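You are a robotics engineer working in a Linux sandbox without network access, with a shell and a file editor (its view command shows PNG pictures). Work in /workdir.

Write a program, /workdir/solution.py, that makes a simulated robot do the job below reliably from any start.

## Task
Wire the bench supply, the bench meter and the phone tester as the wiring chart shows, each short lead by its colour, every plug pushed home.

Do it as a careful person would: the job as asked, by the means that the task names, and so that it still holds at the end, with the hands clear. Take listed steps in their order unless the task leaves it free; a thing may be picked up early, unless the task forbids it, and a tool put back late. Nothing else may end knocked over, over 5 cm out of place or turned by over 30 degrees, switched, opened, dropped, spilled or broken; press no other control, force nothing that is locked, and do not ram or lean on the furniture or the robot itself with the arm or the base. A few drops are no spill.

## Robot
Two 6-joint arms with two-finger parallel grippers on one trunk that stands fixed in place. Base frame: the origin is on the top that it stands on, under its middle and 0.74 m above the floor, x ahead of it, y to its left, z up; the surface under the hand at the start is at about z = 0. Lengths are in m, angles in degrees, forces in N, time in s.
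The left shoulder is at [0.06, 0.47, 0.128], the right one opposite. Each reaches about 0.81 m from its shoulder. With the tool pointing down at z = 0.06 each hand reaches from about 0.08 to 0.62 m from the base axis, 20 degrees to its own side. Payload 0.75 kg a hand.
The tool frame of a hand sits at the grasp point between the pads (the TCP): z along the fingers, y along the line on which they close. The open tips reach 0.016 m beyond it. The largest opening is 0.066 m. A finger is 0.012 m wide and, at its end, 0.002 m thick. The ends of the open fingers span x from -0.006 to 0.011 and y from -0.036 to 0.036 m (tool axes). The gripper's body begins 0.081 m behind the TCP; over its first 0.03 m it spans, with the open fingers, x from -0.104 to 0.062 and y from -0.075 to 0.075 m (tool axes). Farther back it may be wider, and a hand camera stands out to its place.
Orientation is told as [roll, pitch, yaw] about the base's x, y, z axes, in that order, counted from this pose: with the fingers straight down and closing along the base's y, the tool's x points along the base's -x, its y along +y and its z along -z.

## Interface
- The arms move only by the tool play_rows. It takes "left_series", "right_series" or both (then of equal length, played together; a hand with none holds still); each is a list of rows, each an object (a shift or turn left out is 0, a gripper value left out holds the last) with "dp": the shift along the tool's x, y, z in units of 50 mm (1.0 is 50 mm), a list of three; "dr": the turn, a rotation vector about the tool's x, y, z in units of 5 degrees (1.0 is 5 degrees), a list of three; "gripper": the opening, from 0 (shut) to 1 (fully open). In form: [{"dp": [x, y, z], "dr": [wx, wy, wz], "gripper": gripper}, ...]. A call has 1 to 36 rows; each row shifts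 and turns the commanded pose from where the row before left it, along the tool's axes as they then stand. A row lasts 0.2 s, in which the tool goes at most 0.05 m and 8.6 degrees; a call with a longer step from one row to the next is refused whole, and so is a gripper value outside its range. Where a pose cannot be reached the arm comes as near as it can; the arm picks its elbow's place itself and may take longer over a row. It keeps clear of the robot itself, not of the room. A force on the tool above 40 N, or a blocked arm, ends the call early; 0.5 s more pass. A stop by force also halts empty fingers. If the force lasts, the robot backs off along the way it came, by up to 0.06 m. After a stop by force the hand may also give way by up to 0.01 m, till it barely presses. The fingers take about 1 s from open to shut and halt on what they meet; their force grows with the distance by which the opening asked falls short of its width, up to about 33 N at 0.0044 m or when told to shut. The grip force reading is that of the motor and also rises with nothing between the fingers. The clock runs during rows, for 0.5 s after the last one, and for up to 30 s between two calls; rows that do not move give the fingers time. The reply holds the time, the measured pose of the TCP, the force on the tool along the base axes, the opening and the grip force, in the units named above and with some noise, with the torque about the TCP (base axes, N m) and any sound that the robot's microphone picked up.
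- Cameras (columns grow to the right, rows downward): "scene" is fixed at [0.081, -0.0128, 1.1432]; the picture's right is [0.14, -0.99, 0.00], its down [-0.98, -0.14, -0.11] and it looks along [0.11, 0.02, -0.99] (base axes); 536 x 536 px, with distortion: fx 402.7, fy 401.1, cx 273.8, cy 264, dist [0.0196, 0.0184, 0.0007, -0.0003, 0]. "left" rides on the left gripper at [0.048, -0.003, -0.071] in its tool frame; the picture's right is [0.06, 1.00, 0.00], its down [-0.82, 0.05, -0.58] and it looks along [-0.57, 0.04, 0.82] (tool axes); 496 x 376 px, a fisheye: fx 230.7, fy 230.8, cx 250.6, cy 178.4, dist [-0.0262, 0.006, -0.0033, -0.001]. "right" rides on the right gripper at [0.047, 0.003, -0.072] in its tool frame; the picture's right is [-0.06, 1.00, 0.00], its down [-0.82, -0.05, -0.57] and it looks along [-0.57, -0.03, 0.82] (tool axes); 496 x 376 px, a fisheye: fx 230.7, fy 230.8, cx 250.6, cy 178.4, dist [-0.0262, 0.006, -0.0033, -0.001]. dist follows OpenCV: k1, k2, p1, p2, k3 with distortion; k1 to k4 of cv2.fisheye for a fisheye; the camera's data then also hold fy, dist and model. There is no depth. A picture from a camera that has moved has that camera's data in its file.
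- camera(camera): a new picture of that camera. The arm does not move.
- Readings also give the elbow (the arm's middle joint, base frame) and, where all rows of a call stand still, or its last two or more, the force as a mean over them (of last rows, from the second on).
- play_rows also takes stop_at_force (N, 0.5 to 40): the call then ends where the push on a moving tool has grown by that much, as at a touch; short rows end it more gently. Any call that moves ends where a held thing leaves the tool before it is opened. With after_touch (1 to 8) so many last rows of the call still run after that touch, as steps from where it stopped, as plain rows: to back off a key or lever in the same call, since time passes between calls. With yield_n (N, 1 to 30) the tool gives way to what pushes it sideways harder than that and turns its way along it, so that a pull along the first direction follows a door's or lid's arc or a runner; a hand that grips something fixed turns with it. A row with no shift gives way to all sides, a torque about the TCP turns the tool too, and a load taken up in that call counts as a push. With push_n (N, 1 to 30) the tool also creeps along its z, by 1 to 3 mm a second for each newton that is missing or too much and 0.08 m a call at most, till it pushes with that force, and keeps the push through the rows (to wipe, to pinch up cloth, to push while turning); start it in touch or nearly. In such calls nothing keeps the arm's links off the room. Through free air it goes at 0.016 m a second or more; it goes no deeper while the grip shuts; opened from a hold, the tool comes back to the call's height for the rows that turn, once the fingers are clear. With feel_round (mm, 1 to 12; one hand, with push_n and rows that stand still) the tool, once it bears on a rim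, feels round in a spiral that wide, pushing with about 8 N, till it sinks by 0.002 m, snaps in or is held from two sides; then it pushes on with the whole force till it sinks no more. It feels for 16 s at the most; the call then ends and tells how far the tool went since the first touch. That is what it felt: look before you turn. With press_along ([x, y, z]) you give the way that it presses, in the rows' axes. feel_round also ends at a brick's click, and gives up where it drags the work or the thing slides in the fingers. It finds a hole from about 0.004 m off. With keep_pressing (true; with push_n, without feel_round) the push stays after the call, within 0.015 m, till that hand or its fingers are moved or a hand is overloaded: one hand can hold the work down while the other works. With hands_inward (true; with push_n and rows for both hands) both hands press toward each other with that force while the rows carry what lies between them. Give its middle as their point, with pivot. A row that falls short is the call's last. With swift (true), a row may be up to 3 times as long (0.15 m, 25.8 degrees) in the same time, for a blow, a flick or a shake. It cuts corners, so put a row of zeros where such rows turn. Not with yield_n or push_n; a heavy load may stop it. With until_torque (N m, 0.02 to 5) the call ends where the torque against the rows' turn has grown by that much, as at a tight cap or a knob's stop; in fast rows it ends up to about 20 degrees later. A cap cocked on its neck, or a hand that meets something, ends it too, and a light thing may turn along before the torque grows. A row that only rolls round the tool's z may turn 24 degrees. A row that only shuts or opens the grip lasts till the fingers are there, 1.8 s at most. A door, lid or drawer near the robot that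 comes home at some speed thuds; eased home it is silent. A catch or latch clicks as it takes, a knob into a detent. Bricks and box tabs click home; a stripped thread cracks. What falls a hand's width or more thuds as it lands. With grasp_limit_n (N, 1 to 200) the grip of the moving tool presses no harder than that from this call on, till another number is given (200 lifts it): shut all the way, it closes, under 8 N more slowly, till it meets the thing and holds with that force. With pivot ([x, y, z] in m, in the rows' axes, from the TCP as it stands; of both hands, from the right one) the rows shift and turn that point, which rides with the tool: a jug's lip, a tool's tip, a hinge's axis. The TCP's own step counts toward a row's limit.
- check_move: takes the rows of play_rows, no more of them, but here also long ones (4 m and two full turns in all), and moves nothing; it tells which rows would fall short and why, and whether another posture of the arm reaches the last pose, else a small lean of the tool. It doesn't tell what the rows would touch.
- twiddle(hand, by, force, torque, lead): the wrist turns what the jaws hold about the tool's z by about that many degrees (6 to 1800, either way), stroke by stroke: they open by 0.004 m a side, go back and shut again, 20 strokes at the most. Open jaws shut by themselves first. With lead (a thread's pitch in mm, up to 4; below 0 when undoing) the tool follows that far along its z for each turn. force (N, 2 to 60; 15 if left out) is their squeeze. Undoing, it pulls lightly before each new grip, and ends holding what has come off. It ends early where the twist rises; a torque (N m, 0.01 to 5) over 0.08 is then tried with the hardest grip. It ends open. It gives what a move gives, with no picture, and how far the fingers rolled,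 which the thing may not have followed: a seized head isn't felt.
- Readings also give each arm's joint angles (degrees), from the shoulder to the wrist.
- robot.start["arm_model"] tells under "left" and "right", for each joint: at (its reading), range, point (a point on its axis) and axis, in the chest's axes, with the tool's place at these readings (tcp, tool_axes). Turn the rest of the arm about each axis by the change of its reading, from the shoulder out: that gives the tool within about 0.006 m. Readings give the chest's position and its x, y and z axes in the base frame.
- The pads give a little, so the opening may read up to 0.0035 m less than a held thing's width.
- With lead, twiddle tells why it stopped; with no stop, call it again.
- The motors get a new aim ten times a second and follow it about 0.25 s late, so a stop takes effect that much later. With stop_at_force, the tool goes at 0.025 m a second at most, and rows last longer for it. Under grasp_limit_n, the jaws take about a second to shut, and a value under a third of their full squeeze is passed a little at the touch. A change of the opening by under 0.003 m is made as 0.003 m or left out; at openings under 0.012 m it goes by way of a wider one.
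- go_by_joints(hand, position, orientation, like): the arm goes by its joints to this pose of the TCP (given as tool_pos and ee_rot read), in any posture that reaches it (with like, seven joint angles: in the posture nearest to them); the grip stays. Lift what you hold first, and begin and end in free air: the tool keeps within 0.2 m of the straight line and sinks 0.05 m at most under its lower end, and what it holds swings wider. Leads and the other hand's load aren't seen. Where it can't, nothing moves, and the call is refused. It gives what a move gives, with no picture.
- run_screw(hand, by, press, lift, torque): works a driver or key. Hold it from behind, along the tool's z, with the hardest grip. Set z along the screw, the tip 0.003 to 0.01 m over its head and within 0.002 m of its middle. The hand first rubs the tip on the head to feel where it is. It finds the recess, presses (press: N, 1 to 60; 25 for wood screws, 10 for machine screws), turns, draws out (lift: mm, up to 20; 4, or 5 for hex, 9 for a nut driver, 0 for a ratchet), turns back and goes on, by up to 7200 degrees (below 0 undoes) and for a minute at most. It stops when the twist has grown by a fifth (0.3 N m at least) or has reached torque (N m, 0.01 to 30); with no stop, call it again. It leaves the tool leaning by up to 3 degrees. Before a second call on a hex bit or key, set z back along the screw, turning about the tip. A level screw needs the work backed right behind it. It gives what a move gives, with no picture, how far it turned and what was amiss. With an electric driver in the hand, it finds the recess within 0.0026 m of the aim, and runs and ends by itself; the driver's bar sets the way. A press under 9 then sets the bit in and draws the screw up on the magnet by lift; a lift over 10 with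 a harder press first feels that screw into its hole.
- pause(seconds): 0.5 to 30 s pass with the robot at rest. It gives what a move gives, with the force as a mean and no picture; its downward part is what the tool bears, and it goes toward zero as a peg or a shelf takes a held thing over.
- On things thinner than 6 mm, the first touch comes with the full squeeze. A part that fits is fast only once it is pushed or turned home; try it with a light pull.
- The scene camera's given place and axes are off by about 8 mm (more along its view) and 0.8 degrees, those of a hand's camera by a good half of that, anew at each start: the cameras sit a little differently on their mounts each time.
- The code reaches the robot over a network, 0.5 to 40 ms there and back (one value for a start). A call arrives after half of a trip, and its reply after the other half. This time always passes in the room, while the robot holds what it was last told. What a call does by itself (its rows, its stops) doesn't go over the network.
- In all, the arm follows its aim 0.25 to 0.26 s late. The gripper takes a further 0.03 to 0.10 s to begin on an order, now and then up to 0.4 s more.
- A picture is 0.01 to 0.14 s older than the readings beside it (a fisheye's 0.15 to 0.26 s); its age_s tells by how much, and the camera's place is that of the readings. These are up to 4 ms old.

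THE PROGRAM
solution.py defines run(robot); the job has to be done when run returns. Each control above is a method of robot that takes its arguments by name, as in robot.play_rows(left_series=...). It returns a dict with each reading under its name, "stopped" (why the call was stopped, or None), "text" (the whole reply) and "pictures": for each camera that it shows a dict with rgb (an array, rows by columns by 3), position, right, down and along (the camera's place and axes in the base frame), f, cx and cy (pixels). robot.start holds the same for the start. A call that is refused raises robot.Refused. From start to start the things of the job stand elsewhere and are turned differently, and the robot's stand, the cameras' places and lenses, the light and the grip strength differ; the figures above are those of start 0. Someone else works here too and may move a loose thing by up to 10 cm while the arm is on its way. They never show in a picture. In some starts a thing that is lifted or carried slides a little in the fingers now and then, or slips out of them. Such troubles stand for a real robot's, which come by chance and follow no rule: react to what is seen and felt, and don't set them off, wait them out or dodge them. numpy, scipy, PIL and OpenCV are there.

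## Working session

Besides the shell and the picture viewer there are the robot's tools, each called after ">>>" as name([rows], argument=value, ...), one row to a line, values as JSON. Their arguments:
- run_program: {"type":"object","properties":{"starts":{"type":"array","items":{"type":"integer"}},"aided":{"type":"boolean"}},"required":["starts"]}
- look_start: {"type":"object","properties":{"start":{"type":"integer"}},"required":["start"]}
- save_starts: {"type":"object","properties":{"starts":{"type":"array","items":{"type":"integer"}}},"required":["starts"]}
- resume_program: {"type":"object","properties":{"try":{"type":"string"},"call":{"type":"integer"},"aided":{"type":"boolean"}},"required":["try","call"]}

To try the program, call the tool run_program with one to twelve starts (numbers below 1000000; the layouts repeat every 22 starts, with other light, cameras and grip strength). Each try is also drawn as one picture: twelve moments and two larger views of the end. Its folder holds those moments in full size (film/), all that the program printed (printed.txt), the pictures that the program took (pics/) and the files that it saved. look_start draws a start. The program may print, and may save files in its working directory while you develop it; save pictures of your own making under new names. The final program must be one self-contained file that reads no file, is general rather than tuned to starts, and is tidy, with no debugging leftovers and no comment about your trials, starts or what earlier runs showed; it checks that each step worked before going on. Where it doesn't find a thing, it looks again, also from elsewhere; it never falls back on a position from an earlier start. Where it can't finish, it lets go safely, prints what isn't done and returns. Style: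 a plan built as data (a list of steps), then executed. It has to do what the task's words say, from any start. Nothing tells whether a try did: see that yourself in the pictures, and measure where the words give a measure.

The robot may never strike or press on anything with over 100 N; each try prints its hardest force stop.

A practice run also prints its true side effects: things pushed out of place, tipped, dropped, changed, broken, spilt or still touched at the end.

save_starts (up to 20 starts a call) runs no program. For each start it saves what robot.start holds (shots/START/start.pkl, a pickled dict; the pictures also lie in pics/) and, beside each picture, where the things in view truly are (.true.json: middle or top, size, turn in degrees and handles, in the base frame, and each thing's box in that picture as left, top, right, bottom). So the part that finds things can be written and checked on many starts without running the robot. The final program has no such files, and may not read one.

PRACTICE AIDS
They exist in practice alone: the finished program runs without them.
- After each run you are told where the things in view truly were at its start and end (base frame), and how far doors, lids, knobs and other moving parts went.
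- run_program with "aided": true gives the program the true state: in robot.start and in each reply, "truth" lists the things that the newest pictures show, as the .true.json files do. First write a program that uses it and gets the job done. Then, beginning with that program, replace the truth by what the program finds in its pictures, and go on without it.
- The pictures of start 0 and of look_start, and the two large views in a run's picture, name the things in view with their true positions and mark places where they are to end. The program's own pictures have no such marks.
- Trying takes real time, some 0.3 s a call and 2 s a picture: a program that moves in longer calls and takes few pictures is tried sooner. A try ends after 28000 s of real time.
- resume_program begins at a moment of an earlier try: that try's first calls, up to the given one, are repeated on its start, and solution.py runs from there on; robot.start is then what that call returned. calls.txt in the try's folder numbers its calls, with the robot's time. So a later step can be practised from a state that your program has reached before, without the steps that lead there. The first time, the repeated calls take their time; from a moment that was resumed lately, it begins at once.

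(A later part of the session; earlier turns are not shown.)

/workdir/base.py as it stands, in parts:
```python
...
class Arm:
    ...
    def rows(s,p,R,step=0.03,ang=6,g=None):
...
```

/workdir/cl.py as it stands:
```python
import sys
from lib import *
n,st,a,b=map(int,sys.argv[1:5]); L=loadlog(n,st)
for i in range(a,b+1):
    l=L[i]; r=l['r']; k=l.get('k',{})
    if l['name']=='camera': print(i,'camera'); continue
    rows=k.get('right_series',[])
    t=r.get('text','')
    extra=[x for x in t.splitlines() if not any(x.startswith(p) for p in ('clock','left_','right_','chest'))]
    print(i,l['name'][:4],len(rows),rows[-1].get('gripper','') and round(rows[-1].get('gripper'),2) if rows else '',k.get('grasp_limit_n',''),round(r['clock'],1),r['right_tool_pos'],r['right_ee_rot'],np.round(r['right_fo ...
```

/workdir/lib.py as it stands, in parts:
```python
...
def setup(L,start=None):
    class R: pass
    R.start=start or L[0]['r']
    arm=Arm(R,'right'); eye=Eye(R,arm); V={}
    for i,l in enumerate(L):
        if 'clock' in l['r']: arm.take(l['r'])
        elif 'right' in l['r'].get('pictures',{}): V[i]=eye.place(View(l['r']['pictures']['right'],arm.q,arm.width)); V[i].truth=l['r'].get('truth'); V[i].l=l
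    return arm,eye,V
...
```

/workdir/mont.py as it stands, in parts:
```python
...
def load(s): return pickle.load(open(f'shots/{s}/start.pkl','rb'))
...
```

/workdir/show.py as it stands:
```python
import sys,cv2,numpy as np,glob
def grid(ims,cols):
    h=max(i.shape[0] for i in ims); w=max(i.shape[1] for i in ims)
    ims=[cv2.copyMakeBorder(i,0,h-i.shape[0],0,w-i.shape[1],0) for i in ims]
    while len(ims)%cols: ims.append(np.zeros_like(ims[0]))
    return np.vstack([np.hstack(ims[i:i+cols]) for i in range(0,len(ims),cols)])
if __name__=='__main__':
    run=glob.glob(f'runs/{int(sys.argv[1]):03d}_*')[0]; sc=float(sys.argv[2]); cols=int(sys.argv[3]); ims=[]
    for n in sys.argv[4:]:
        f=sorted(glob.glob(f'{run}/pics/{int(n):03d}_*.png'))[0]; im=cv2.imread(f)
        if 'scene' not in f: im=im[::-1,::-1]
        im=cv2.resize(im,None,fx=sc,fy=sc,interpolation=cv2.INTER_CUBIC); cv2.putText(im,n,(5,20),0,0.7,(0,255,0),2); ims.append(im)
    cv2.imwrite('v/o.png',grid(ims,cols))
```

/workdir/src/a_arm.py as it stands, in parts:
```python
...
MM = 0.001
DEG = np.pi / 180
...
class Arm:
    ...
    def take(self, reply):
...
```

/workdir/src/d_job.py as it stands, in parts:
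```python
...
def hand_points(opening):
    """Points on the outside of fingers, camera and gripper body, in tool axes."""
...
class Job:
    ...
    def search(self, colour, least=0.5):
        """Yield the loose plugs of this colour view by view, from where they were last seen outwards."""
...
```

```bash
cd /workdir && sed -i "s/' '.join(extra)\[:260\]/re.sub(r'right joints allow.*|right hand out of reach, approached as far as the arm can: ','',' '.join(extra))[:160]/; s/^import sys/import sys,re/" cl.py; python3 cl.py 13 17 665 672 j; echo; python3 cl.py 13 12 837 846 j; echo;  python3 cl.py 13 12 348 358 j; echo; python3 cl.py 13 12 944 952 j; cat > t37.py <<'E'
from lib import *
import re
for d in sorted(glob.glob('runs/01[123]_*')):
    L=pickle.load(open(d+'/log.pkl','rb')); last=-9; mx=0
    for i,l in enumerate(L):
        t=l['r'].get('text','')
        m=re.search(r'\(row \d+: ([^;]*);',t)
        if 'out of reach' in t:
            if i>last+12: print(d[5:],i,l['r']['right_tool_pos'],l['r']['right_ee_rot'],np.round(l['r']['right_joint angles'])[[0,1,3,4,5,6]],m and m.group(1))
            last=i
        elif 'right_joint angles' in l['r'] and i>last+12: mx=max(mx,l['r']['right_joint angles'][3])
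    print(d,mx)
E
python3 t37.py
```

```text
665 play 14 1.0  1122.4 [0.3636, -0.4945, 0.2452] [-1.3, -0.7, 16.7] [ 2.  0. -2.] 0.0655 0.1 [ -4. -11.  99.  -1.  91. -21.] 
666 play 5 1.0 200 1123.9 [0.3636, -0.4946, 0.2456] [-1.3, -0.8, 16.7] [ 4.  0. -2.] 0.0655 0.0 [ -4. -11.  99.  -1.  91. -21.] 
667 camera
668 play 14 0.23  1127.5 [0.3854, -0.4848, 0.1414] [-1.9, -0.6, 41.3] [1. 1. 5.] 0.0152 0.0 [ -2.  -5. 112.  -1.  71. -43.] 
669 play 5 0.23 200 1129.0 [0.3852, -0.4849, 0.141] [-1.8, -0.6, 41.3] [-0.  0.  4.] 0.0152 0.0 [ -2.  -5. 113.  -1.  71. -43.] 
670 play 21   1133.7 [0.3852, -0.4844, 0.1185] [-1.7, -0.7, 41.9] [2. 1. 3.] 0.0152 0.1 [ -2.  -3. 116.  -1.  66. -44.] 
671 play 3   1134.9 [0.3702, -0.484, 0.1192] [-1.2, -0.1, 41.7] [ 9. -0. -1.] 0.0152 0.1 [ -2.  -6. 118.  -1.  67. -44.] 
672 play 3   1136.0 [0.3685, -0.4859, 0.1177] [-1.1, 0.0, 41.5] [ 8. -1.  1.] 0.0152 0.1 [ -2.  -6. 118.  -1.  67. -44.] 

837 camera
838 play 36 0.23  1274.1 [0.1469, -0.1938, 0.5568] [-6.6, 51.3, -174.3] [ 1. -3. -5.] 0.0151 0.0 [ 105.   10.   16.  -71.  124. -142.] row 6 (row 6: joint 5 at its end (1 is at the shoulder); short by 0.022 m and 8.0 degrees) 
839 play 4 0.23  1275.4 [0.1494, -0.1871, 0.5279] [-8.7, 50.8, 178.9] [-3.  9. 12.] 0.0151 0.0 [ 104.    1.   40.  -65.  120. -124.] 
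840 play 5 0.23 200 1277.0 [0.1495, -0.1872, 0.5278] [-8.7, 50.8, 178.9] [-3.  7. 11.] 0.0151 0.1 [ 104.    1.   40.  -65.  120. -124.] 
841 play 36   1278.1 [0.1403, -0.1978, 0.5634] [-5.4, 53.1, -171.7] [ 2. -4. -5.] 0.0151 0.0 [ 108.   10.   16.  -74.  124. -144.] row 2 (row 2: joint 5 at its end (1 is at the shoulder); short by 0.031 m and 8.0 degrees) 
842 play 36   1285.8 [0.1783, -0.0998, 0.3085] [-20.5, 22.5, 118.5] [-1. -2.  0.] 0.0151 0.0 [ 87.   9.  68. -31. 108. -44.] 
843 play 20   1290.3 [0.1984, -0.0501, 0.1858] [-13.7, 8.7, 92.6] [-2. -7. -2.] 0.0151 0.0 [ 79.  20.  73. -15.  92. -15.] 
844 play 3   1291.5 [0.2397, -0.0685, 0.1814] [-15.0, 9.8, 86.5] [-0.  2.  3.] 0.0151 0.0 [ 73.  20.  74. -17.  92. -14.] 
845 play 3   1292.6 [0.2294, -0.0714, 0.1745] [-14.9, 11.2, 86.2] [2. 3. 3.] 0.0151 0.0 [ 75.  20.  75. -17.  93. -13.] 
846 play 3   1293.7 [0.2304, -0.0689, 0.1732] [-14.3, 11.0, 86.0] [ -3. -10.  -3.] 0.0151 0.1 [ 74.  20.  75. -16.  93. -13.] 

348 play 3   572.8 [0.2773, -0.3987, 0.0488] [3.1, 2.0, -45.0] [1. 1. 1.] 0.0154 0.1 [ 15. -14. 142.   4.  50.  58.] 
349 play 3   573.9 [0.2761, -0.3985, 0.0477] [3.0, 2.1, -45.0] [ 1. -1.  4.] 0.0154 0.0 [ 15. -14. 142.   4.  50.  58.] 
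350 play 3   575.1 [0.2759, -0.3983, 0.0467] [3.1, 2.0, -45.0] [ 2. -1.  5.] 0.0154 0.0 [ 15. -14. 142.   4.  50.  58.] 
351 play 8   577.2 [0.2788, -0.3995, 0.0368] [3.3, 1.8, -45.2] [ 1. -0.  5.] 0.0154 0.1 [ 15. -12. 143.   4.  47.  57.] 
352 play 3   578.4 [0.2783, -0.3991, 0.0367] [3.2, 1.8, -45.1] [4. 0. 1.] 0.0154 0.0 [ 15. -12. 143.   4.  47.  57.] 
353 play 3   579.5 [0.2769, -0.3991, 0.0357] [3.1, 1.9, -45.1] [ 1. -1.  4.] 0.0154 0.1 [ 15. -12. 143.   4.  47.  57.] 
354 play 3   580.6 [0.2758, -0.3997, 0.0345] [3.0, 1.9, -45.1] [1. 1. 4.] 0.0154 0.0 [ 15. -12. 144.   4.  47.  57.] 
355 play 3   581.8 [0.2739, -0.3995, 0.0333] [2.8, 2.0, -45.1] [ 4. -0.  3.] 0.0154 0.1 [ 16. -12. 144.   4.  46.  58.] 
356 play 3   582.9 [0.2727, -0.3993, 0.0324] [2.7, 2.1, -45.1] [ 1. -2.  5.] 0.0154 0.1 [ 16. -12. 144.   4.  46.  58.] 
357 play 3   584.0 [0.2724, -0.3993, 0.0306] [2.7, 2.0, -45.1] [0. 0. 5.] 0.0154 0.0 [ 16. -12. 144.   4.  46.  58.] 
358 play 5 0.0 4 586.1 [0.2718, -0.3993, 0.0299] [2.6, 2.1, -45.1] [1. 0. 3.] 0.0 1.2 [ 16. -11. 144.   4.  46.  58.] 

944 play 36 1.0  1413.2 [-0.1507, -0.3266, 0.5756] [-82.6, -27.3, 118.5] [-13.  -2.  20.] 0.0656 0.0 [ 174.   30.    7. -133.  124.  -36.] row 1 (row 1: joint 1, 3 at its end (1 is at the shoulder); short by 0.021 m and 4.0 degrees) 
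945 play 4 1.0  1414.2 [-0.1498, -0.3204, 0.5703] [-81.4, -30.1, 116.2] [-3.  0. -0.] 0.0656 0.0 [ 173.   30.    7. -132.  125.  -33.] row 2 (row 2: joint 5 at its end (1 is at the shoulder); short by 0.005 m and 2.0 degrees) 
946 play 5 1.0 200 1415.7 [-0.1496, -0.3203, 0.5703] [-81.3, -30.1, 116.1] [-2.  1.  0.] 0.0656 0.1 [ 173.   30.    7. -132.  125.  -33.] 
947 camera
948 play 36 1.0  1417.2 [-0.1605, -0.3309, 0.573] [-84.3, -27.7, 119.3] [-6. -1.  9.] 0.0656 0.0 [ 175.   31.    8. -134.  124.  -35.] row 1 (row 1: joint 1, 3, 5 at its end (1 is at the shoulder); short by 0.024 m and 5.0 degrees) 
949 play 4   1418.5 [-0.1573, -0.3315, 0.5741] [-83.7, -27.6, 119.2] [-2.  1. -3.] 0.0656 0.1 [ 175.   30.    7. -134.  124.  -36.] 
950 play 5 0.99 200 1420.1 [-0.1556, -0.3314, 0.5742] [-83.1, -28.0, 119.0] [ 2.  1. -7.] 0.0656 0.1 [ 175.   30.    8. -133.  125.  -35.] 
951 play 4   1421.4 [-0.1518, -0.3317, 0.5756] [-82.4, -28.4, 118.7] [-2.  0. -1.] 0.0656 0.0 [ 175.   29.    8. -133.  125.  -35.] 
952 play 5 0.99 200 1422.9 [-0.1513, -0.3317, 0.5757] [-82.3, -28.4, 118.6] [-2.  1. -2.] 0.0656 0.0 [ 175.   29.    8. -133.  125.  -35.] 
runs/011_start0 147.6
runs/011_start2 147.7
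runs/012_start1 147.5
runs/012_start12 156.2
runs/012_start16 147.4
runs/012_start17 153.1
runs/012_start6 151.1
runs/012_start7 147.8
runs/013_start1 145.7
013_start12 288 [0.1795, -0.3701, 0.0402] [-3.7, -0.4, 176.7] [  36.  -29.  156.    4.   51. -143.] the arm would meet the robot's body
013_start12 733 [0.2322, 0.0581, 0.1904] [4.6, 1.2, 23.5] [ 70.  52.  13.   4. 112.  49.] the arm is stretched
013_start12 859 [0.208, -0.2089, 0.567] [-20.4, 48.3, 168.1] [  91.    9.   15.  -61.  120. -137.] the arm is stretched
013_start12 1230 [0.4896, -0.3686, 0.3876] [104.3, -49.4, 30.3] [175. -79.  12. -59. 127. -14.] joint 1, 5 at its end (1 is at the shoulder)
runs/013_start12 147.9
runs/013_start16 153.2
013_start17 344 [0.1796, -0.4071, 0.103] [-0.7, -1.8, -16.6] [ 30. -41. 149.  -2.  72.  48.] the arm would meet the robot's body
013_start17 1316 [-0.0342, -0.0048, 0.3163] [3.0, -3.4, 26.5] [102.  33.  23.  -3. 120.  74.] the arm would meet the robot's body
runs/013_start17 155.7
runs/013_start3 150.5
runs/013_start6 153.3
```

```bash
cd /workdir && python3 cl.py 13 1 118 126; python3 cl.py 13 3 344 346;  cat > t37.py <<'E'
from lib import *
import re
H=hand_points(.03)
for d in sorted(glob.glob('runs/01[123]_*')):
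    L=pickle.load(open(d+'/log.pkl','rb')); arm,_,_=setup(L[:1]); rows=[]; mn=999
    for i,l in enumerate(L):
        t=l['r'].get('text','')
        if 'clock' not in l['r']: continue
        arm.take(l['r']); P=arm.read_pose(H); r=np.linalg.norm((P-arm.points[0])[:,:2],axis=1)
        if 'out of reach' in t:
            print('  BLOCK',i,r.min().round(3),P[r.argmin()].round(3),(H[r.argmin()]/MM).round(),np.linalg.norm((arm.read_pose.p-arm.points[0])[:2]).round(3),[k for k in l['r'] if not k.startswith(('left','right_','chest'))],l['r']['stopped']); break
        rows.append((r.min().round(3),i,P[r.argmin()].round(3).tolist(),(H[r.argmin()]/MM).round().tolist())); mn=min(mn,arm.q[2]/DEG)
    print(d[5:],min(rows),round(mn))
E
python3 t37.py
```

```text
118 play 3   180.4 [0.293, -0.0191, 0.0189] [1.6, 1.2, -33.6] [3. 4. 3.] 0.0147 0.2  
119 play 5 0.0 4 182.5 [0.2929, -0.0196, 0.019] [1.6, 1.1, -33.4] [3. 6. 7.] 0.0025 12.6  
120 play 15   186.1 [0.2516, 0.0029, 0.0916] [1.1, 1.5, -33.6] [ 1. -0. -5.] 0.0023 12.5  
121 play 9   188.4 [0.2904, 0.0729, 0.092] [11.7, -2.4, -3.8] [ -8. -16.  -4.] 0.0023 12.6  
122 play 11   191.2 [0.2696, 0.0715, 0.0231] [11.2, -2.4, -3.9] [-2. -7.  2.] 0.0023 12.8  
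123 play 4   192.5 [0.2695, 0.0713, 0.0234] [11.1, -2.4, -3.9] [-3. -6. -2.] 0.0023 13.0  
124 play 5 0.3 200 194.2 [0.2698, 0.0716, 0.0245] [11.1, -2.4, -3.9] [-4. -8. -3.] 0.0204 0.1  
125 play 10   196.7 [0.2633, 0.0714, 0.0909] [11.3, -2.4, -3.9] [-0. -1. -6.] 0.0204 0.1  
126 play 9 1.0  199.1 [0.2655, -0.0315, 0.1578] [1.5, 0.9, -3.5] [ 3.  7. -2.] 0.0659 0.0  
344 play 6   548.1 [0.313, -0.2206, 0.016] [-0.9, 0.9, 5.0] [ 2.  3. 10.] 0.0148 0.0  
345 play 5 0.0 4 554.4 [0.3131, -0.2207, 0.016] [-0.9, 0.9, 5.0] [-2. -0.  8.] 0.0127 2.5  
346 play 4   556.2 [0.3134, -0.2209, 0.016] [-0.9, 0.8, 5.1] [ 3.  3. -0.] 0.0031 4.4  
011_start0 (np.float64(0.125), 221, [0.164, -0.4, 0.125], [62.0, -75.0, -81.0]) 21
011_start2 (np.float64(0.158), 35, [0.201, -0.398, 0.135], [75.0, -25.0, -110.0]) 22
012_start1 (np.float64(0.131), 340, [0.18, -0.419, 0.122], [62.0, -75.0, -81.0]) 37
012_start12 (np.float64(0.079), 171, [0.138, -0.461, 0.157], [62.0, -75.0, -81.0]) 18
012_start16 (np.float64(0.094), 280, [0.093, -0.382, 0.145], [62.0, -75.0, -81.0]) 24
012_start17 (np.float64(0.055), 1136, [0.115, -0.473, 0.229], [75.0, -25.0, -110.0]) 18
012_start6 (np.float64(0.12), 247, [0.18, -0.47, 0.125], [62.0, -75.0, -81.0]) 27
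012_start7 (np.float64(0.14), 192, [0.193, -0.425, 0.187], [75.0, -25.0, -110.0]) 24
013_start1 (np.float64(0.044), 95, [0.103, -0.463, 0.263], [75.0, -25.0, -110.0]) 15
  BLOCK 288 0.028 [ 0.072 -0.444  0.117] [-104.   75.  -81.] 0.156 ['stopped', 'text', 'clock', 'right hand out of reach, approached as far as the arm can', "right joints allow a turn about the tool's z of", 'truth', 'pictures'] None
013_start12 (np.float64(0.098), 285, [0.15, -0.43, 0.253], [-104.0, -54.0, -81.0]) 24
013_start16 (np.float64(0.056), 439, [0.098, -0.429, 0.24], [62.0, -75.0, -81.0]) 26
  BLOCK 344 0.038 [ 0.097 -0.46   0.183] [ 62. -75. -81.] 0.135 ['stopped', 'text', 'clock', 'right hand out of reach, approached as far as the arm can', "right joints allow a turn about the tool's z of", 'stops so far', 'truth', 'pictures'] None
013_start17 (np.float64(0.019), 342, [0.073, -0.455, 0.221], [75.0, -25.0, -64.0]) 29
013_start3 (np.float64(0.052), 603, [0.112, -0.467, 0.223], [75.0, 25.0, -64.0]) 26
013_start6 (np.float64(0.045), 978, [0.105, -0.465, 0.269], [75.0, -25.0, -110.0]) 20
```

```bash
cd /workdir && grep -n "def grip" -A3 src_bak011/a_arm.py; awk '$1>=420 && $1<=475' runs/013_start1/out.txt | cut -c1-150; echo; grep -n "stop" runs/013_start17/out.txt | head -3
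```

```text
161:    def grip(self, opening):
162-        self.play([self.command] * 5, opening)
163-
164-    @staticmethod
420 push 11.2 0.0 [-9.6 0.3 0.9 -0.3 0.3 -1.] [-14. -7. -4.]
421 push 10.9 0.0 [-8. -0.2 0.9 -0.4 0.3 -0.7] [-13. -5. -4.]
422 push 11.2 0.0 [-6.3 0.1 1.1 -0.1 0.1 -0.9] [-14. -5. -2.]
423 push 11.5 0.0 [-6.3 0.1 1.1 0. 0.3 -1.1] [-18. -8. -3.]
424 push 13.5 2.0 [-5.8 0.2 1. -0.4 0.4 -0.8] [-18. -5. -1.]
425 push 15.0 0.0 [-5.8 -0. 1. -0.4 0.6 -0.9] [-23. -10. -3.]
426 push 17.0 2.0 [-5. 0. 1.2 -0.4 0.5 -1.] [-22. -6. -1.]
427 push 18.2 0.0 [-4.8 0. 1.1 -0.4 0.5 -1.1] [-26. -8. -1.]
428 push 20.1 2.0 [-3.9 -0.6 0.9 -0.6 0.5 -0.6] [-26. -9. -3.]
429 push 21.1 0.0 [-3.7 -0.7 0.8 -0.6 0.5 -1.] [-28. -10. -2.]
430 push 22.6 2.0 [-1.6 -0.9 1.1 -0.4 0.4 -1.] [-25. -4. 0.]
431 push 22.5 0.0 [-1.1 -0.9 1.2 -0.3 0.3 -1.] [-28. -6. -1.]
432 push 24.0 0.0 [-0.2 -0.9 1.2 -0.4 0.3 -0.8] [-30. -8. -5.]
433 push 24.6 0.0 [2.7 -1.1 1.9 -0.2 0.2 -0.9] [-28. -6. -3.]
434 push 23.6 0.0 [6.3 -1. 2.7 -0.1 0. -1.] [-26. -6. -3.]
435 push 22.1 0.0 [7.9 -1. 2.8 -0.2 -0. -0.6] [-32. -11. -2.]
436 push 21.6 0.0 [7.8 -1.1 2.8 -0.3 0. -0.5] [-35. -14. 0.]
437 push 20.1 2.0 [7.9 -0.9 2.9 -0.8 0.4 0.3] [-34. -13. -2.]
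438 push 18.6 2.5 [7.9 -0.8 2.9 -0.8 0.5 0.4] [-30. -9. 4.]
439 push 19.1 3.0 [7.9 -0.7 2.8 -0.8 0.5 0.4] [-26. -3. 7.]
440 push 21.1 3.5 [7.9 -0.7 2.8 -0.8 0.5 0.4] [-29. -4. 8.]
441 push 22.0 4.0 [8. -0.7 2.8 -0.8 0.5 0.4] [-34. -6. 6.]
442 push 21.0 4.5 [7.9 -0.7 2.8 -0.8 0.5 0.4] [-29. -3. 6.]
443 TROUBLE the arm was stopped: stopped in row 13 (right hand): the force on the tool passed its limit at 44 N (the readings are from after the stop)
446 == black plug home in supply -
452 front supply [459.9 -173.1] -0.2 ('true', [0.462, -0.17], 0.0)
452 in socket ('supply', '-') 1.0 [-5.7 0.1 0. 2.1 -0. -0.]
456 grasp [-0. -0.3 0.3 0.1 -0.2 -0.1]
458 push 5.0 0.0 [-5.6 0.1 0. -0.1 0.2 -0.2] [-14. -8. 0.]
459 push 6.9 0.0 [-5.5 0.1 0. -0.1 0.3 -0.3] [-16. -9. 1.]
460 push 8.8 0.0 [-5.1 -0.2 -0.1 -0.2 0.3 -0.3] [-16. -7. 1.]
461 push 10.4 0.0 [-4.6 -0.2 0.1 -0.2 0.3 -0.] [-16. -5. 2.]
462 push 11.9 0.0 [-4.4 -0.1 0.1 -0. 0.4 -0.2] [-18. -5. 2.]
463 push 13.7 2.0 [-0.1 -0.5 0.4 -0.1 -0.1 0.4] [-14. -3. -3.] snap
470 front supply [459.9 -173.2] -0.4 ('true', [0.462, -0.17], 0.0)
470 in socket ('supply', '-') 1.0 [-0.4 -0. 0. -0.9 -0. 0.3]
470 == black plug home in tester -
473 front tester [458.3 -308.6] -0.4 ('true', [0.461, -0.305], 0.0)
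473 in socket ('tester', '-') 0.03 [0. -0. -0. 0.1 0. 0.]

88:236 TROUBLE the arm was stopped: stopped in row 4 (right hand): the force on the tool passed its limit at 40 N (the readings are from after the stop); the commanded pose is now the measured one
```

```bash
cd /workdir && grep -v " push \| try \| settled\| touch\| grasp \| width\| front\| ring " runs/013_start6/out.txt | awk '$1>=440 && $1<=960' | cut -c1-140; cat vw.py
```

```text
462 in socket ('supply', '+') 1.0 [-0.6 0.4 0. 0.1 -0. 0.8]
462 == ('black',)
465 search black [([0.366, -0.453], 24), ([0.321, -0.35], 24)]
468 wire black 39 [] ('err', ([-4.2, 9.3, -0.5]), 1, 0)
471 wire black 39 [] ('err', ([-6.4, 9. , -0.5]), 1, 0)
474 search blue [([0.256, -0.28], -53), ([0.197, -0.259], -121)]
477 wire blue 39 [] ('err', ([-8.1, 5.9, -0.5]), -179, 1)
480 wire blue 37 [] ('err', ([-9.9, 5.6, -0.5]), -178, 0)
483 pull blue 9 5 True [0.204 -0.247 0.006] wish [0.16210397 -0.20471405 0.] to [0.162 -0.216 0.] 0
506 search blue [([0.205, -0.278], -112), ([0.178, -0.223], -16)]
509 wire blue 39 [31, 32, 33, 34, 35, 36, 37] ('err', ([-8.5, 5.8, -0.5]), -359, 0)
512 wire blue 27 [] ('err', ([-8.6, 6. , -0.4]), -174, 1)
515 pull blue 85 5 False [0.21 -0.265 0.006] wish [0.16210397 -0.25071405 0.] to [0.162 -0.252 0.] 0
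536 search blue [([0.145, -0.275], -76), ([0.171, -0.204], -58)]
539 wire blue 39 [] ('err', ([-7.8, 4.2, -2.5]), 0, 11)
542 wire blue 33 [] ('err', ([-9.8, 4.6, -0.5]), -173, 1)
542 == black plug home in supply -
545 in socket ('supply', '-') 0.0 [-0. 0. 0. 0. 0. 0.]
548 search black [([0.367, -0.453], 24), ([0.321, -0.35], 24)]
551 wire black 38 [] ('err', ([-3.9, 9.1, -0.5]), 1, 0)
554 wire black 39 [] ('err', ([-6.2, 8.9, -0.5]), 1, 0)
560 examine black 2 1.0 [320.8 -350.4 5.9 -0.3 1.7 24.] ('err', ([-6.8, 8.3, 0.2]), 1, -2)
560 grips [0. 1. 1. 1. 1. 1. 1. 2. 1. 2. 2. 2. 2. 2. 2. 3.]
575 held 0.65 [0.2 0.2 0.2 0.2 -0.7 -0.2] ('err', ([-6.6, 7.2, 0.1]), 1, -1)
578 held 0.64 [0.2 0.2 0.1 0.2 -0.6 -0.1] ('err', ([-11.3, 9.2, 0.5]), 1, -1)
629 in socket ('supply', '-') 1.0 [-0.2 -0.3 0. -2.3 0. 0.3]
629 == black plug home in tester -
632 in socket ('tester', '-') 0.0 [0. 0. 0. 0. 0. 0.]
635 search black [([0.352, -0.442], -55)]
638 wire black 35 [] ('err', ([-4.8, 7.8, -0.5]), 1, 0)
646 examine black 2 0.93 [352.4 -441.9 5.4 -0.9 0.6 -55.1] ('err', ([-4.6, 7.7, -0.6]), 1, 0)
646 grips []
649 pull black 24 21 True [0.344 -0.43 0.006] wish None to [0.306 -0.312 0.] 0
672 search black [([0.307, -0.308], -13)]
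675 wire black 39 [] ('err', ([-6.8, 8.1, -0.5]), 1, 0)
681 examine black 2 1.0 [307.5 -308.2 5.4 2.3 0.1 -12.8] ('err', ([-6.7, 8.1, -0.6]), 1, 0)
681 grips [0. 1. 1. 1. 1. 1. 1. 2. 1. 2. 2. 2. 2. 2. 2. 3.]
697 held 0.67 [0.5 0.1 0.1 0.4 -0.3 -0.3] ('err', ([-6.9, 7.7, -0.4]), 1, 0)
700 held 0.64 [0.5 0.2 0.1 0.5 -0.3 -0.2] ('err', ([-7.6, 8.8, 0.]), 1, 0)
758 in socket ('tester', '-') 0.92 [-0.8 -0.2 0. -9.8 -0. -0.7]
758 == ('blue',)
761 search blue [([0.146, -0.274], -77), ([0.171, -0.204], -59)]
764 wire blue 39 [] ('err', ([-7.7, 4.4, -2.5]), -1, 12)
767 wire blue 33 [] ('err', ([-9.9, 4.9, -0.5]), -173, 1)
767 == blue plug home in tester ID
770 in socket ('tester', 'ID') 0.0 [0. 0. 0. 0. 0. 0.]
773 search blue [([0.146, -0.274], -77), ([0.17, -0.204], -59)]
776 wire blue 39 [] ('err', ([-7.7, 4.6, -2.5]), -1, 12)
779 wire blue 34 [] ('err', ([-10. , 5.3, -0.5]), -173, 1)
785 examine blue 2 0.99 [144.9 -272.3 6.6 9. 9.6 -75.] ('err', ([-8.8, 5.6, 0.8]), 1, 0)
785 grips [0. 1. 1. 1. 1. 1. 1. 2. 1. 2. 2. 2. 2. 3. 3. 3.]
801 held 0.96 [-0.2 0.3 -0.3 0.3 1.4 -0.1] ('err', ([-8.7, 5.9, 1.3]), 1, -2)
804 held 0.97 [-0.1 0.2 -0.2 0.6 0.9 -0.4] ('err', ([-7. , 8.9, 1.2]), 1, -1)
840 in socket ('tester', 'ID') 1.0 [-1. -0.6 0. -0.6 -0.1 -1.4]
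840 == blue plug home in supply ID
843 in socket ('supply', 'ID') 0.0 [0. 0. 0. 0. 0. 0.]
846 search blue [([0.16, -0.207], -110)]
849 wire blue 26 [] ('err', ([-10.4, 4.9, -1.5]), -171, 2)
852 examine blue 1 1.0 [160.1 -206.9 6.3 -3.3 5.3 -109.5] ('err', ([-10.4, 5. , -0.6]), -171, 2)
852 grips []
855 pull blue 8 6 False [0.165 -0.193 0.006] wish None to [0.178 -0.186 0.] 0
878 search blue [([0.182, -0.133], 69)]
881 wire blue 9 [] ('err', ([-11. , 7.3, -0.5]), 2, 0)
884 search blue [([0.182, -0.133], 69)]
887 search blue [([0.181, -0.133], 69)]
890 search blue []
893 search blue [([0.182, -0.133], 71)]
896 search blue [([0.182, -0.134], 69)]
899 search blue []
902 search blue []
905 search blue [([0.182, -0.135], 68)]
908 search blue []
911 search blue []
914 search blue []
917 search blue []
920 search blue [([0.185, -0.134], 84)]
923 search blue [([0.182, -0.134], 70), ([0.394, -0.355], -19)]
926 wire blue 39 [] ('err', ([-5.1, 3.3, -26.4]), -14, 0)
936 pull blue 37 33 True [0.38 -0.35 0.006] wish None to [0.31 -0.21 0.] 70
950 TROUBLE the fingers did not get the blue wire alone
953 == blue plug home in supply ID
956 in socket ('supply', 'ID') 0.0 [0. 0. 0. 0. 0. 0.]
959 search blue []
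# python3 vw.py RUN START from to [cols] [scale]  | or list of calls with commas
from lib import *
n,st=int(sys.argv[1]),int(sys.argv[2]); L,V,T=replay(n,st)
if ',' in sys.argv[3]: ks=[int(k) for k in sys.argv[3].split(',') if k]; a=sys.argv[4:]
else: ks=[k for k in V if int(sys.argv[3])<=k<=int(sys.argv[4])]; a=sys.argv[5:]
cols=int(a[0]) if a else 3; z=float(a[1]) if len(a)>1 else 1
print([(k,V[k].tool.p.round(3).tolist()) for k in ks])
cv2.imwrite('v/o.png',grid([whole(V[k],k,z) for k in ks],cols))
```

```bash
cd /workdir && python3 vw.py 13 6 474,506,536,846,878,881 3
```

```text
[(474, [0.213, -0.338, 0.159]), (506, [0.186, -0.241, 0.16]), (536, [0.145, -0.235, 0.158]), (846, [0.143, -0.191, 0.16]), (878, [0.158, -0.186, 0.159]), (881, [0.149, -0.218, 0.164])]
```

View /workdir/v/o.png

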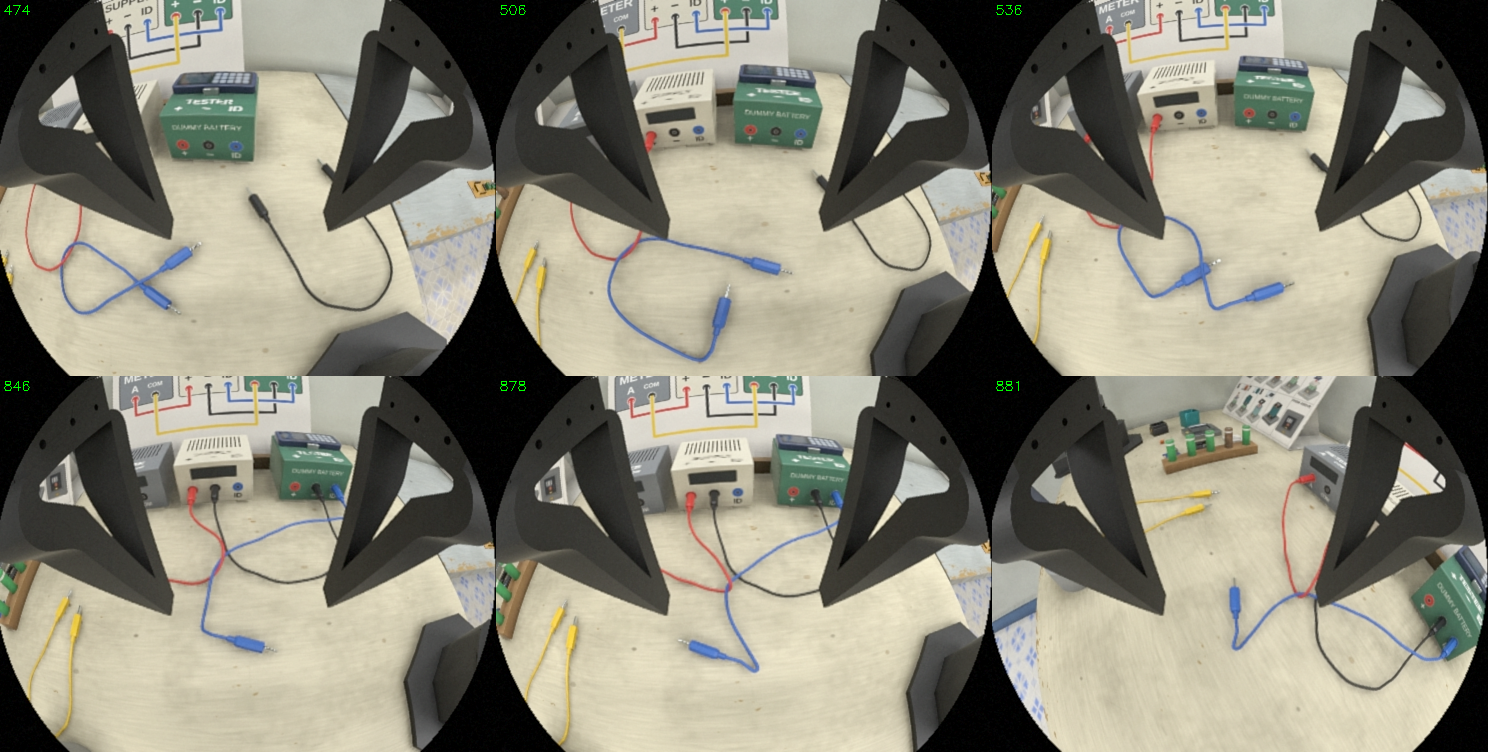

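```bash
cd /workdir && awk '$1>=222 && $1<=262' runs/013_start17/out.txt | cut -c1-110; python3 cl.py 13 17 234 238
```

```text
222 push 24.2 2.0 [17.2 20.2 1.7 0.7 0.2 -2.6] [-24. 2. 1.]
223 push 24.8 0.0 [17.6 19.9 1.8 0.7 0.1 -3.] [-33. -10. -2.]
224 push 23.8 2.0 [18.9 19.9 1.9 0.5 0.3 -3.1] [-28. -2. 0.]
225 push 24.5 0.0 [20.2 19.5 2. 0.3 0.3 -3.6] [-34. -12. -2.]
226 push 23.0 0.0 [20.7 19.4 1.9 0.4 0.3 -3.9] [-33. -11. -1.]
227 push 21.6 0.0 [21. 19.2 2. 0.5 0.3 -4.2] [-30. -8. -1.]
228 push 22.5 2.0 [21.7 19.2 2. 0.5 0.3 -4.5] [-22. 2. 2.]
229 push 23.8 0.0 [21.9 19.1 2.1 0.6 0.4 -5.2] [-31. -8. -1.]
230 push 24.1 2.0 [23.5 18.8 2.1 0.5 0.3 -5.5] [-21. 5. 5.]
231 push 24.5 0.0 [23.5 18.9 2.2 0.5 0.3 -5.5] [-35. -12. -0.]
232 push 23.0 2.0 [23.9 18.8 2.2 0.3 0.4 -5.7] [-32. -9. -2.]
233 push 22.8 2.5 [24.1 18.7 2.3 0.5 0.3 -6.3] [-34. -11. -1.]
234 push 21.3 3.0 [24.6 18.5 2.2 0.5 0.5 -7.4] [-31. -9. 1.]
235 push 21.5 3.5 [26.1 17.9 3.3 0.6 0.1 -8.8] [-29. -7. 3.]
236 TROUBLE the arm was stopped: stopped in row 4 (right hand): the force on the tool passed its limit at 40 N
239 == red plug home in meter A
243 front meter [455.8 -2.3] 0.7 ('true', [0.462, -0.006], 0.0)
243 in socket ('meter', 'A') 1.0 [-3.5 -0. 0. 4.2 -0.1 0.7]
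247 grasp [0.2 -0.6 -0.6 -0. -0.1 0.2]
249 push 5.0 0.0 [-3.4 -0.5 0. -0.2 0. 0.9] [-11. -11. -1.]
250 push 6.9 0.0 [-3.4 -0.4 0.1 -0.2 0.1 0.9] [-14. -13. -1.]
251 push 8.9 0.0 [-2.2 -0.4 0.1 0.1 0.1 0.6] [-10. -1. 2.]
252 push 9.7 0.0 [-1.2 -0.4 0.2 0. 0. 0.7] [-16. -13. -1.] snap
259 front meter [455.8 -2.2] 1.0 ('true', [0.462, -0.006], 0.0)
259 in socket ('meter', 'A') 1.0 [-0.9 0.2 0. -3.9 -0.2 1.1]
259 == red plug home in supply +
262 front supply [456.8 -166.1] 0.4 ('true', [0.461, -0.17], 0.0)
262 in socket ('supply', '+') 0.0 [0. 0. 0. 0. 0. 0.]
234 play 16   387.5 [0.396, 0.0164, 0.0478] [1.4, -20.1, 4.1] [-33. -18.  -2.] 0.0104 33.0  
235 play 16   391.2 [0.3976, 0.0164, 0.0489] [1.6, -20.4, 2.6] [-29. -13.   1.] 0.0104 33.5  
236 play 4   392.7 [0.3978, 0.0166, 0.0487] [1.5, -20.2, 1.9] [ 0.  3. -2.] 0.0104 33.3  
237 play 4   394.0 [0.3976, 0.0165, 0.0486] [1.6, -20.1, 1.8] [ 4.  8. -5.] 0.0104 33.2  
238 play 5 0.3 200 395.8 [0.3968, 0.0182, 0.0507] [2.0, -20.2, 1.9] [ 5. 10. -3.] 0.0204 0.3  
```

```bash
cd /workdir && grep -h " search \| == \| pull " runs/013_start3/out.txt | awk '$1>=60' | cut -c1-110 | sed 's/plug home in //' | awk 'NR<=70'
```

```text
64 == ()
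76 == ('red',)
79 search red [([0.368, -0.358], 5), ([0.358, -0.246], 6)]
88 search yellow [([0.258, -0.034], -1), ([0.257, -0.146], -1)]
97 pull yellow 6 4 False [0.243 -0.146 0.005] wish [0.23976229 -0.04021139 0.] to [0.216 -0.065 0.] 0
106 == ('red',)
109 search red [([0.368, -0.358], 5), ([0.358, -0.247], 5)]
118 search yellow [([0.258, -0.034], -1), ([0.258, -0.145], 2)]
127 pull yellow 5 4 False [0.243 -0.146 0.005] wish [0.23976229 -0.04021139 0.] to [0.216 -0.065 0.] 0
143 search yellow [([0.231, -0.065], 4), ([0.257, -0.035], -16)]
152 search blue [([0.36, -0.102], 4), ([0.367, -0.214], 3)]
161 pull blue 6 5 False [0.345 -0.103 0.006] wish [0.32376229 0.02978861 0.] to [0.324 0.019 0.] 0
171 == ('red',)
174 search red [([0.368, -0.358], 5), ([0.357, -0.247], 5)]
183 search yellow [([0.231, -0.065], 3), ([0.257, -0.035], -16)]
192 search blue [([0.367, -0.214], 4), ([0.36, -0.104], 6)]
201 pull blue 5 5 False [0.346 -0.105 0.006] wish [0.32376229 0.02978861 0.] to [0.324 0.019 0.] 0
211 == red meter A
217 search red [([0.358, -0.247], 6), ([0.368, -0.358], 5)]
269 == red supply +
275 search red [([0.357, -0.348], -56)]
319 == ('black',)
322 search black [([0.443, -0.556], 24), ([0.398, -0.453], 24)]
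331 search blue [([0.367, -0.214], 4), ([0.36, -0.106], 5)]
340 pull blue 7 4 False [0.352 -0.215 0.006] wish [0.32434968 -0.14807429 0.] to [0.324 -0.149 0.] 0
348 == ('black',)
351 search black [([0.443, -0.556], 24), ([0.398, -0.453], 24)]
360 search blue [([0.367, -0.213], 4), ([0.36, -0.105], 5)]
369 pull blue 7 6 False [0.353 -0.215 0.006] wish [0.32434968 -0.13607429 0.] to [0.324 -0.137 0.] 0
377 == ('black',)
380 search black [([0.443, -0.556], 24), ([0.398, -0.453], 24)]
389 search blue [([0.368, -0.214], 5), ([0.36, -0.106], 5)]
398 pull blue 6 4 False [0.353 -0.215 0.006] wish [0.32434968 -0.13607429 0.] to [0.324 -0.137 0.] 0
406 == black supply -
412 search black [([0.443, -0.556], 24), ([0.398, -0.453], 24)]
468 == black tester -
474 search black [([0.399, -0.499], -50)]
490 pull black 28 23 True [0.39 -0.488 0.006] wish None to [0.324 -0.377 0.] -35
510 search black [([0.338, -0.386], -36)]
560 == ('blue',)
563 search blue [([0.368, -0.214], 7), ([0.36, -0.105], 5)]
572 search blue [([0.361, -0.106], 5), ([0.369, -0.215], 7)]
575 search blue [([0.368, -0.214], 7)]
578 search blue [([0.361, -0.105], 4), ([0.369, -0.213], 8)]
581 search blue [([0.36, -0.105], 4), ([0.367, -0.214], 7)]
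584 search blue [([0.368, -0.215], 8), ([0.36, -0.106], 4)]
587 search blue [([0.36, -0.105], 4)]
590 search blue [([0.369, -0.215], 7)]
593 search blue []
596 search blue []
599 search blue []
602 search blue []
605 search blue []
605 == blue tester ID
611 search blue [([0.368, -0.214], 8), ([0.361, -0.106], 5)]
620 search blue [([0.36, -0.105], 5), ([0.367, -0.214], 8)]
623 search blue [([0.361, -0.105], 5), ([0.369, -0.213], 8)]
626 search blue [([0.368, -0.215], 7)]
629 search blue [([0.361, -0.105], 5), ([0.369, -0.214], 7)]
632 search blue [([0.359, -0.105], 4)]
635 search blue [([0.369, -0.214], 8), ([0.36, -0.105], 5)]
638 search blue []
641 search blue [([0.369, -0.215], 7)]
644 search blue []
647 search blue []
650 search blue []
653 search blue []
705 == blue supply ID
711 search blue [([0.37, -0.245], 17)]
772 == ('yellow',)
```

```bash
cd /workdir && for d in runs/01[123]_*; do echo -n "${d:5} "; grep -h "push.*snap" $d/out.txt | awk '{printf "%s ",$3}'; echo; done; python3 vw.py 13 3 563,566,569,614,617,711 3; grep " wire " runs/013_start3/out.txt | awk '$1>=560 && $1<=720' | cut -c1-60
```

```text
011_start0 14.2 23.7 15.5 15.6 13.2 17.1 16.2 14.1 
011_start2 13.5 16.0 14.7 10.9 16.8 11.8 12.9 24.4 
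012_start1 14.0 15.6 21.4 14.4 17.8 12.8 15.6 13.2 
012_start12 12.5 16.5 15.3 19.0 12.6 15.1 15.2 
012_start16 25.1 17.5 17.9 14.4 14.6 15.9 
012_start17 20.7 18.9 12.0 16.1 
012_start6 20.9 16.9 13.8 17.3 21.7 19.7 19.8 
012_start7 14.5 21.8 17.3 19.1 15.3 15.4 14.4 14.9 
013_start1 14.4 16.2 13.7 14.2 13.0 13.3 14.2 13.7 
013_start12 17.7 22.2 
013_start16 15.9 14.4 16.3 19.6 20.2 17.9 16.2 16.7 
013_start17 9.7 18.5 13.2 15.2 14.5 
013_start3 17.7 16.2 16.2 18.2 14.2 22.6 15.5 16.5 
013_start6 19.7 24.4 24.4 24.7 18.1 
[(563, [0.33, -0.162, 0.156]), (566, [0.279, -0.225, 0.161]), (569, [0.269, -0.113, 0.16]), (614, [0.279, -0.226, 0.16]), (617, [0.271, -0.113, 0.161]), (711, [0.281, -0.192, 0.156])]
566 wire blue 0 [] ('err', ([4.8, -0.4, -0.5]), 0, 0)
569 wire blue 20 [] ('err', ([4.6, -0.3, -0.5]), 0, 0)
614 wire blue 0 [] ('err', ([5.1, -0.3, -0.5]), 1, 0)
617 wire blue 21 [] ('err', ([5.1, -0.4, -0.5]), 0, 0)
714 wire blue 15 [] ('err', ([4.8, 0.1, -0.5]), 0, 0)
```

View /workdir/v/o.png

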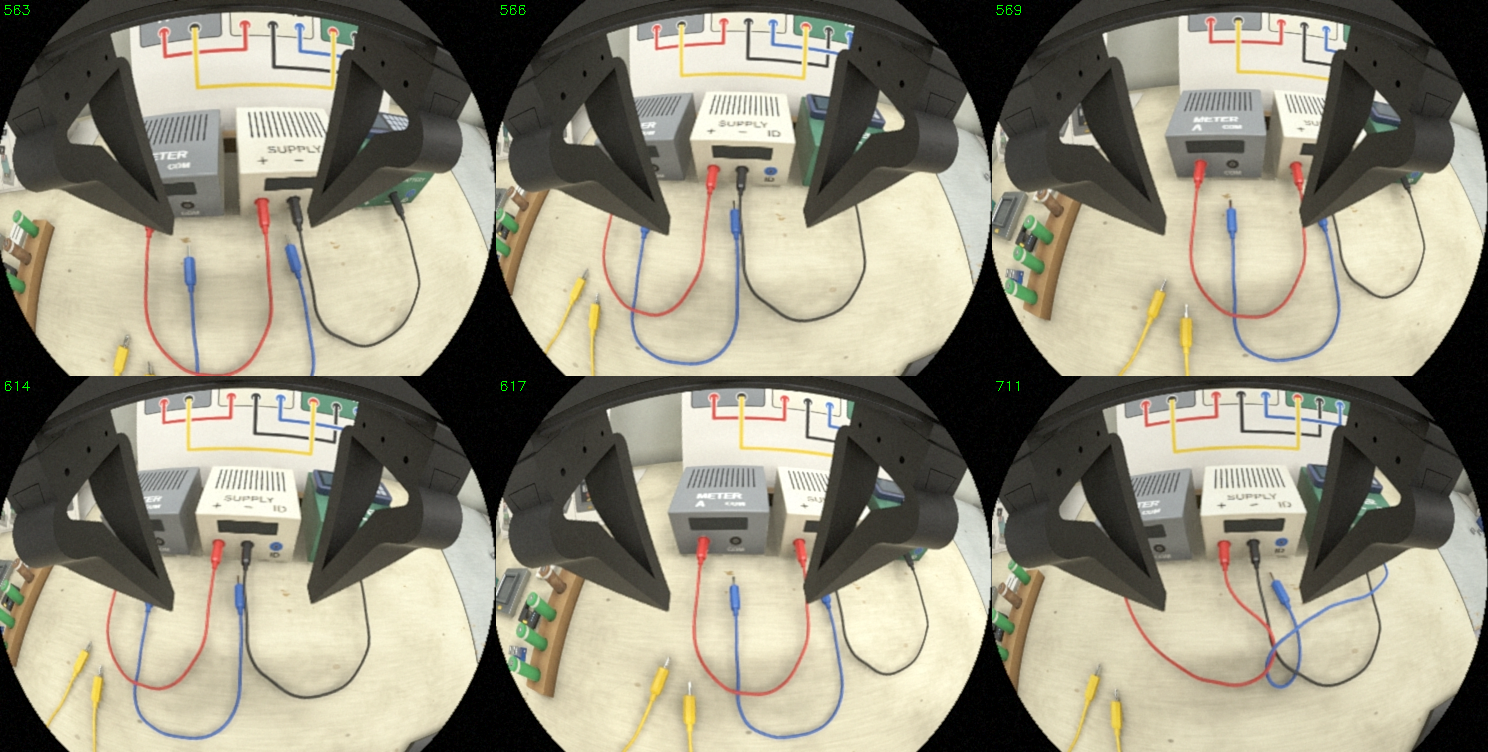

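```bash
cd /workdir && grep -h " search \| == \| pull " runs/013_start6/out.txt | awk '$1>=40 && $1<=465' | cut -c1-100 | sed 's/plug home in //'
```

```text
49 == ('red',)
52 search red [([0.25, -0.149], 22), ([0.301, -0.265], 14)]
61 search yellow [([0.225, 0.063], 7), ([0.237, -0.05], 6)]
70 pull yellow 6 4 False [0.223 -0.051 0.005] wish [0.20674181 0.02463552 0.] to [0.183 0.024 0.] 0
92 search yellow [([0.198, 0.025], 2), ([0.223, 0.058], -15)]
101 search blue [([0.302, -0.119], -22), ([0.26, -0.229], -23)]
110 pull blue 5 4 False [0.247 -0.223 0.006] wish [0.25474181 -0.37136448 0.] to [0.231 -0.348 0.] 0
125 == ('red',)
128 search red [([0.302, -0.265], 15), ([0.25, -0.149], 22)]
137 search yellow [([0.198, 0.025], 2), ([0.223, 0.058], -15)]
146 search blue [([0.302, -0.118], -22), ([0.26, -0.229], -23)]
155 pull blue 6 4 False [0.247 -0.223 0.006] wish [0.25474181 -0.37136448 0.] to [0.231 -0.348 0.] 0
176 search blue [([0.248, -0.352], -10), ([0.302, -0.11], 22)]
185 pull blue 4 4 False [0.289 -0.116 0.006] wish [0.23074181 -0.31336448 0.] to [0.255 -0.312 0.] 0
199 == ('red',)
202 search red [([0.301, -0.264], 14), ([0.222, -0.155], 27)]
211 search yellow [([0.198, 0.024], 1), ([0.223, 0.058], -15)]
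220 search blue [([0.248, -0.352], -10), ([0.301, -0.11], 25)]
229 pull blue 5 5 False [0.288 -0.116 0.005] wish [0.23074181 -0.31336448 0.] to [0.243 -0.312 0.] 0
250 search blue [([0.237, -0.369], -41), ([0.25, -0.284], 32)]
259 pull blue 5 4 False [0.238 -0.292 0.006] wish [0.23074181 -0.32536448 0.] to [0.243 -0.324 0.] 0
280 search blue [([0.238, -0.37], -39), ([0.254, -0.313], 18)]
286 == red meter A
292 search red [([0.223, -0.154], 30), ([0.3, -0.264], 14)]
366 == red supply +
372 search red [([0.3, -0.284], -48)]
462 == ('black',)
465 search black [([0.366, -0.453], 24), ([0.321, -0.35], 24)]
```

```bash
cd /workdir && python3 vw.py 13 6 52,176,250,292,372,474 3
```

```text
[(52, [0.243, -0.211, 0.155]), (176, [0.24, -0.23, 0.155]), (250, [0.219, -0.33, 0.157]), (292, [0.228, -0.213, 0.158]), (372, [0.267, -0.267, 0.16]), (474, [0.213, -0.338, 0.159])]
```

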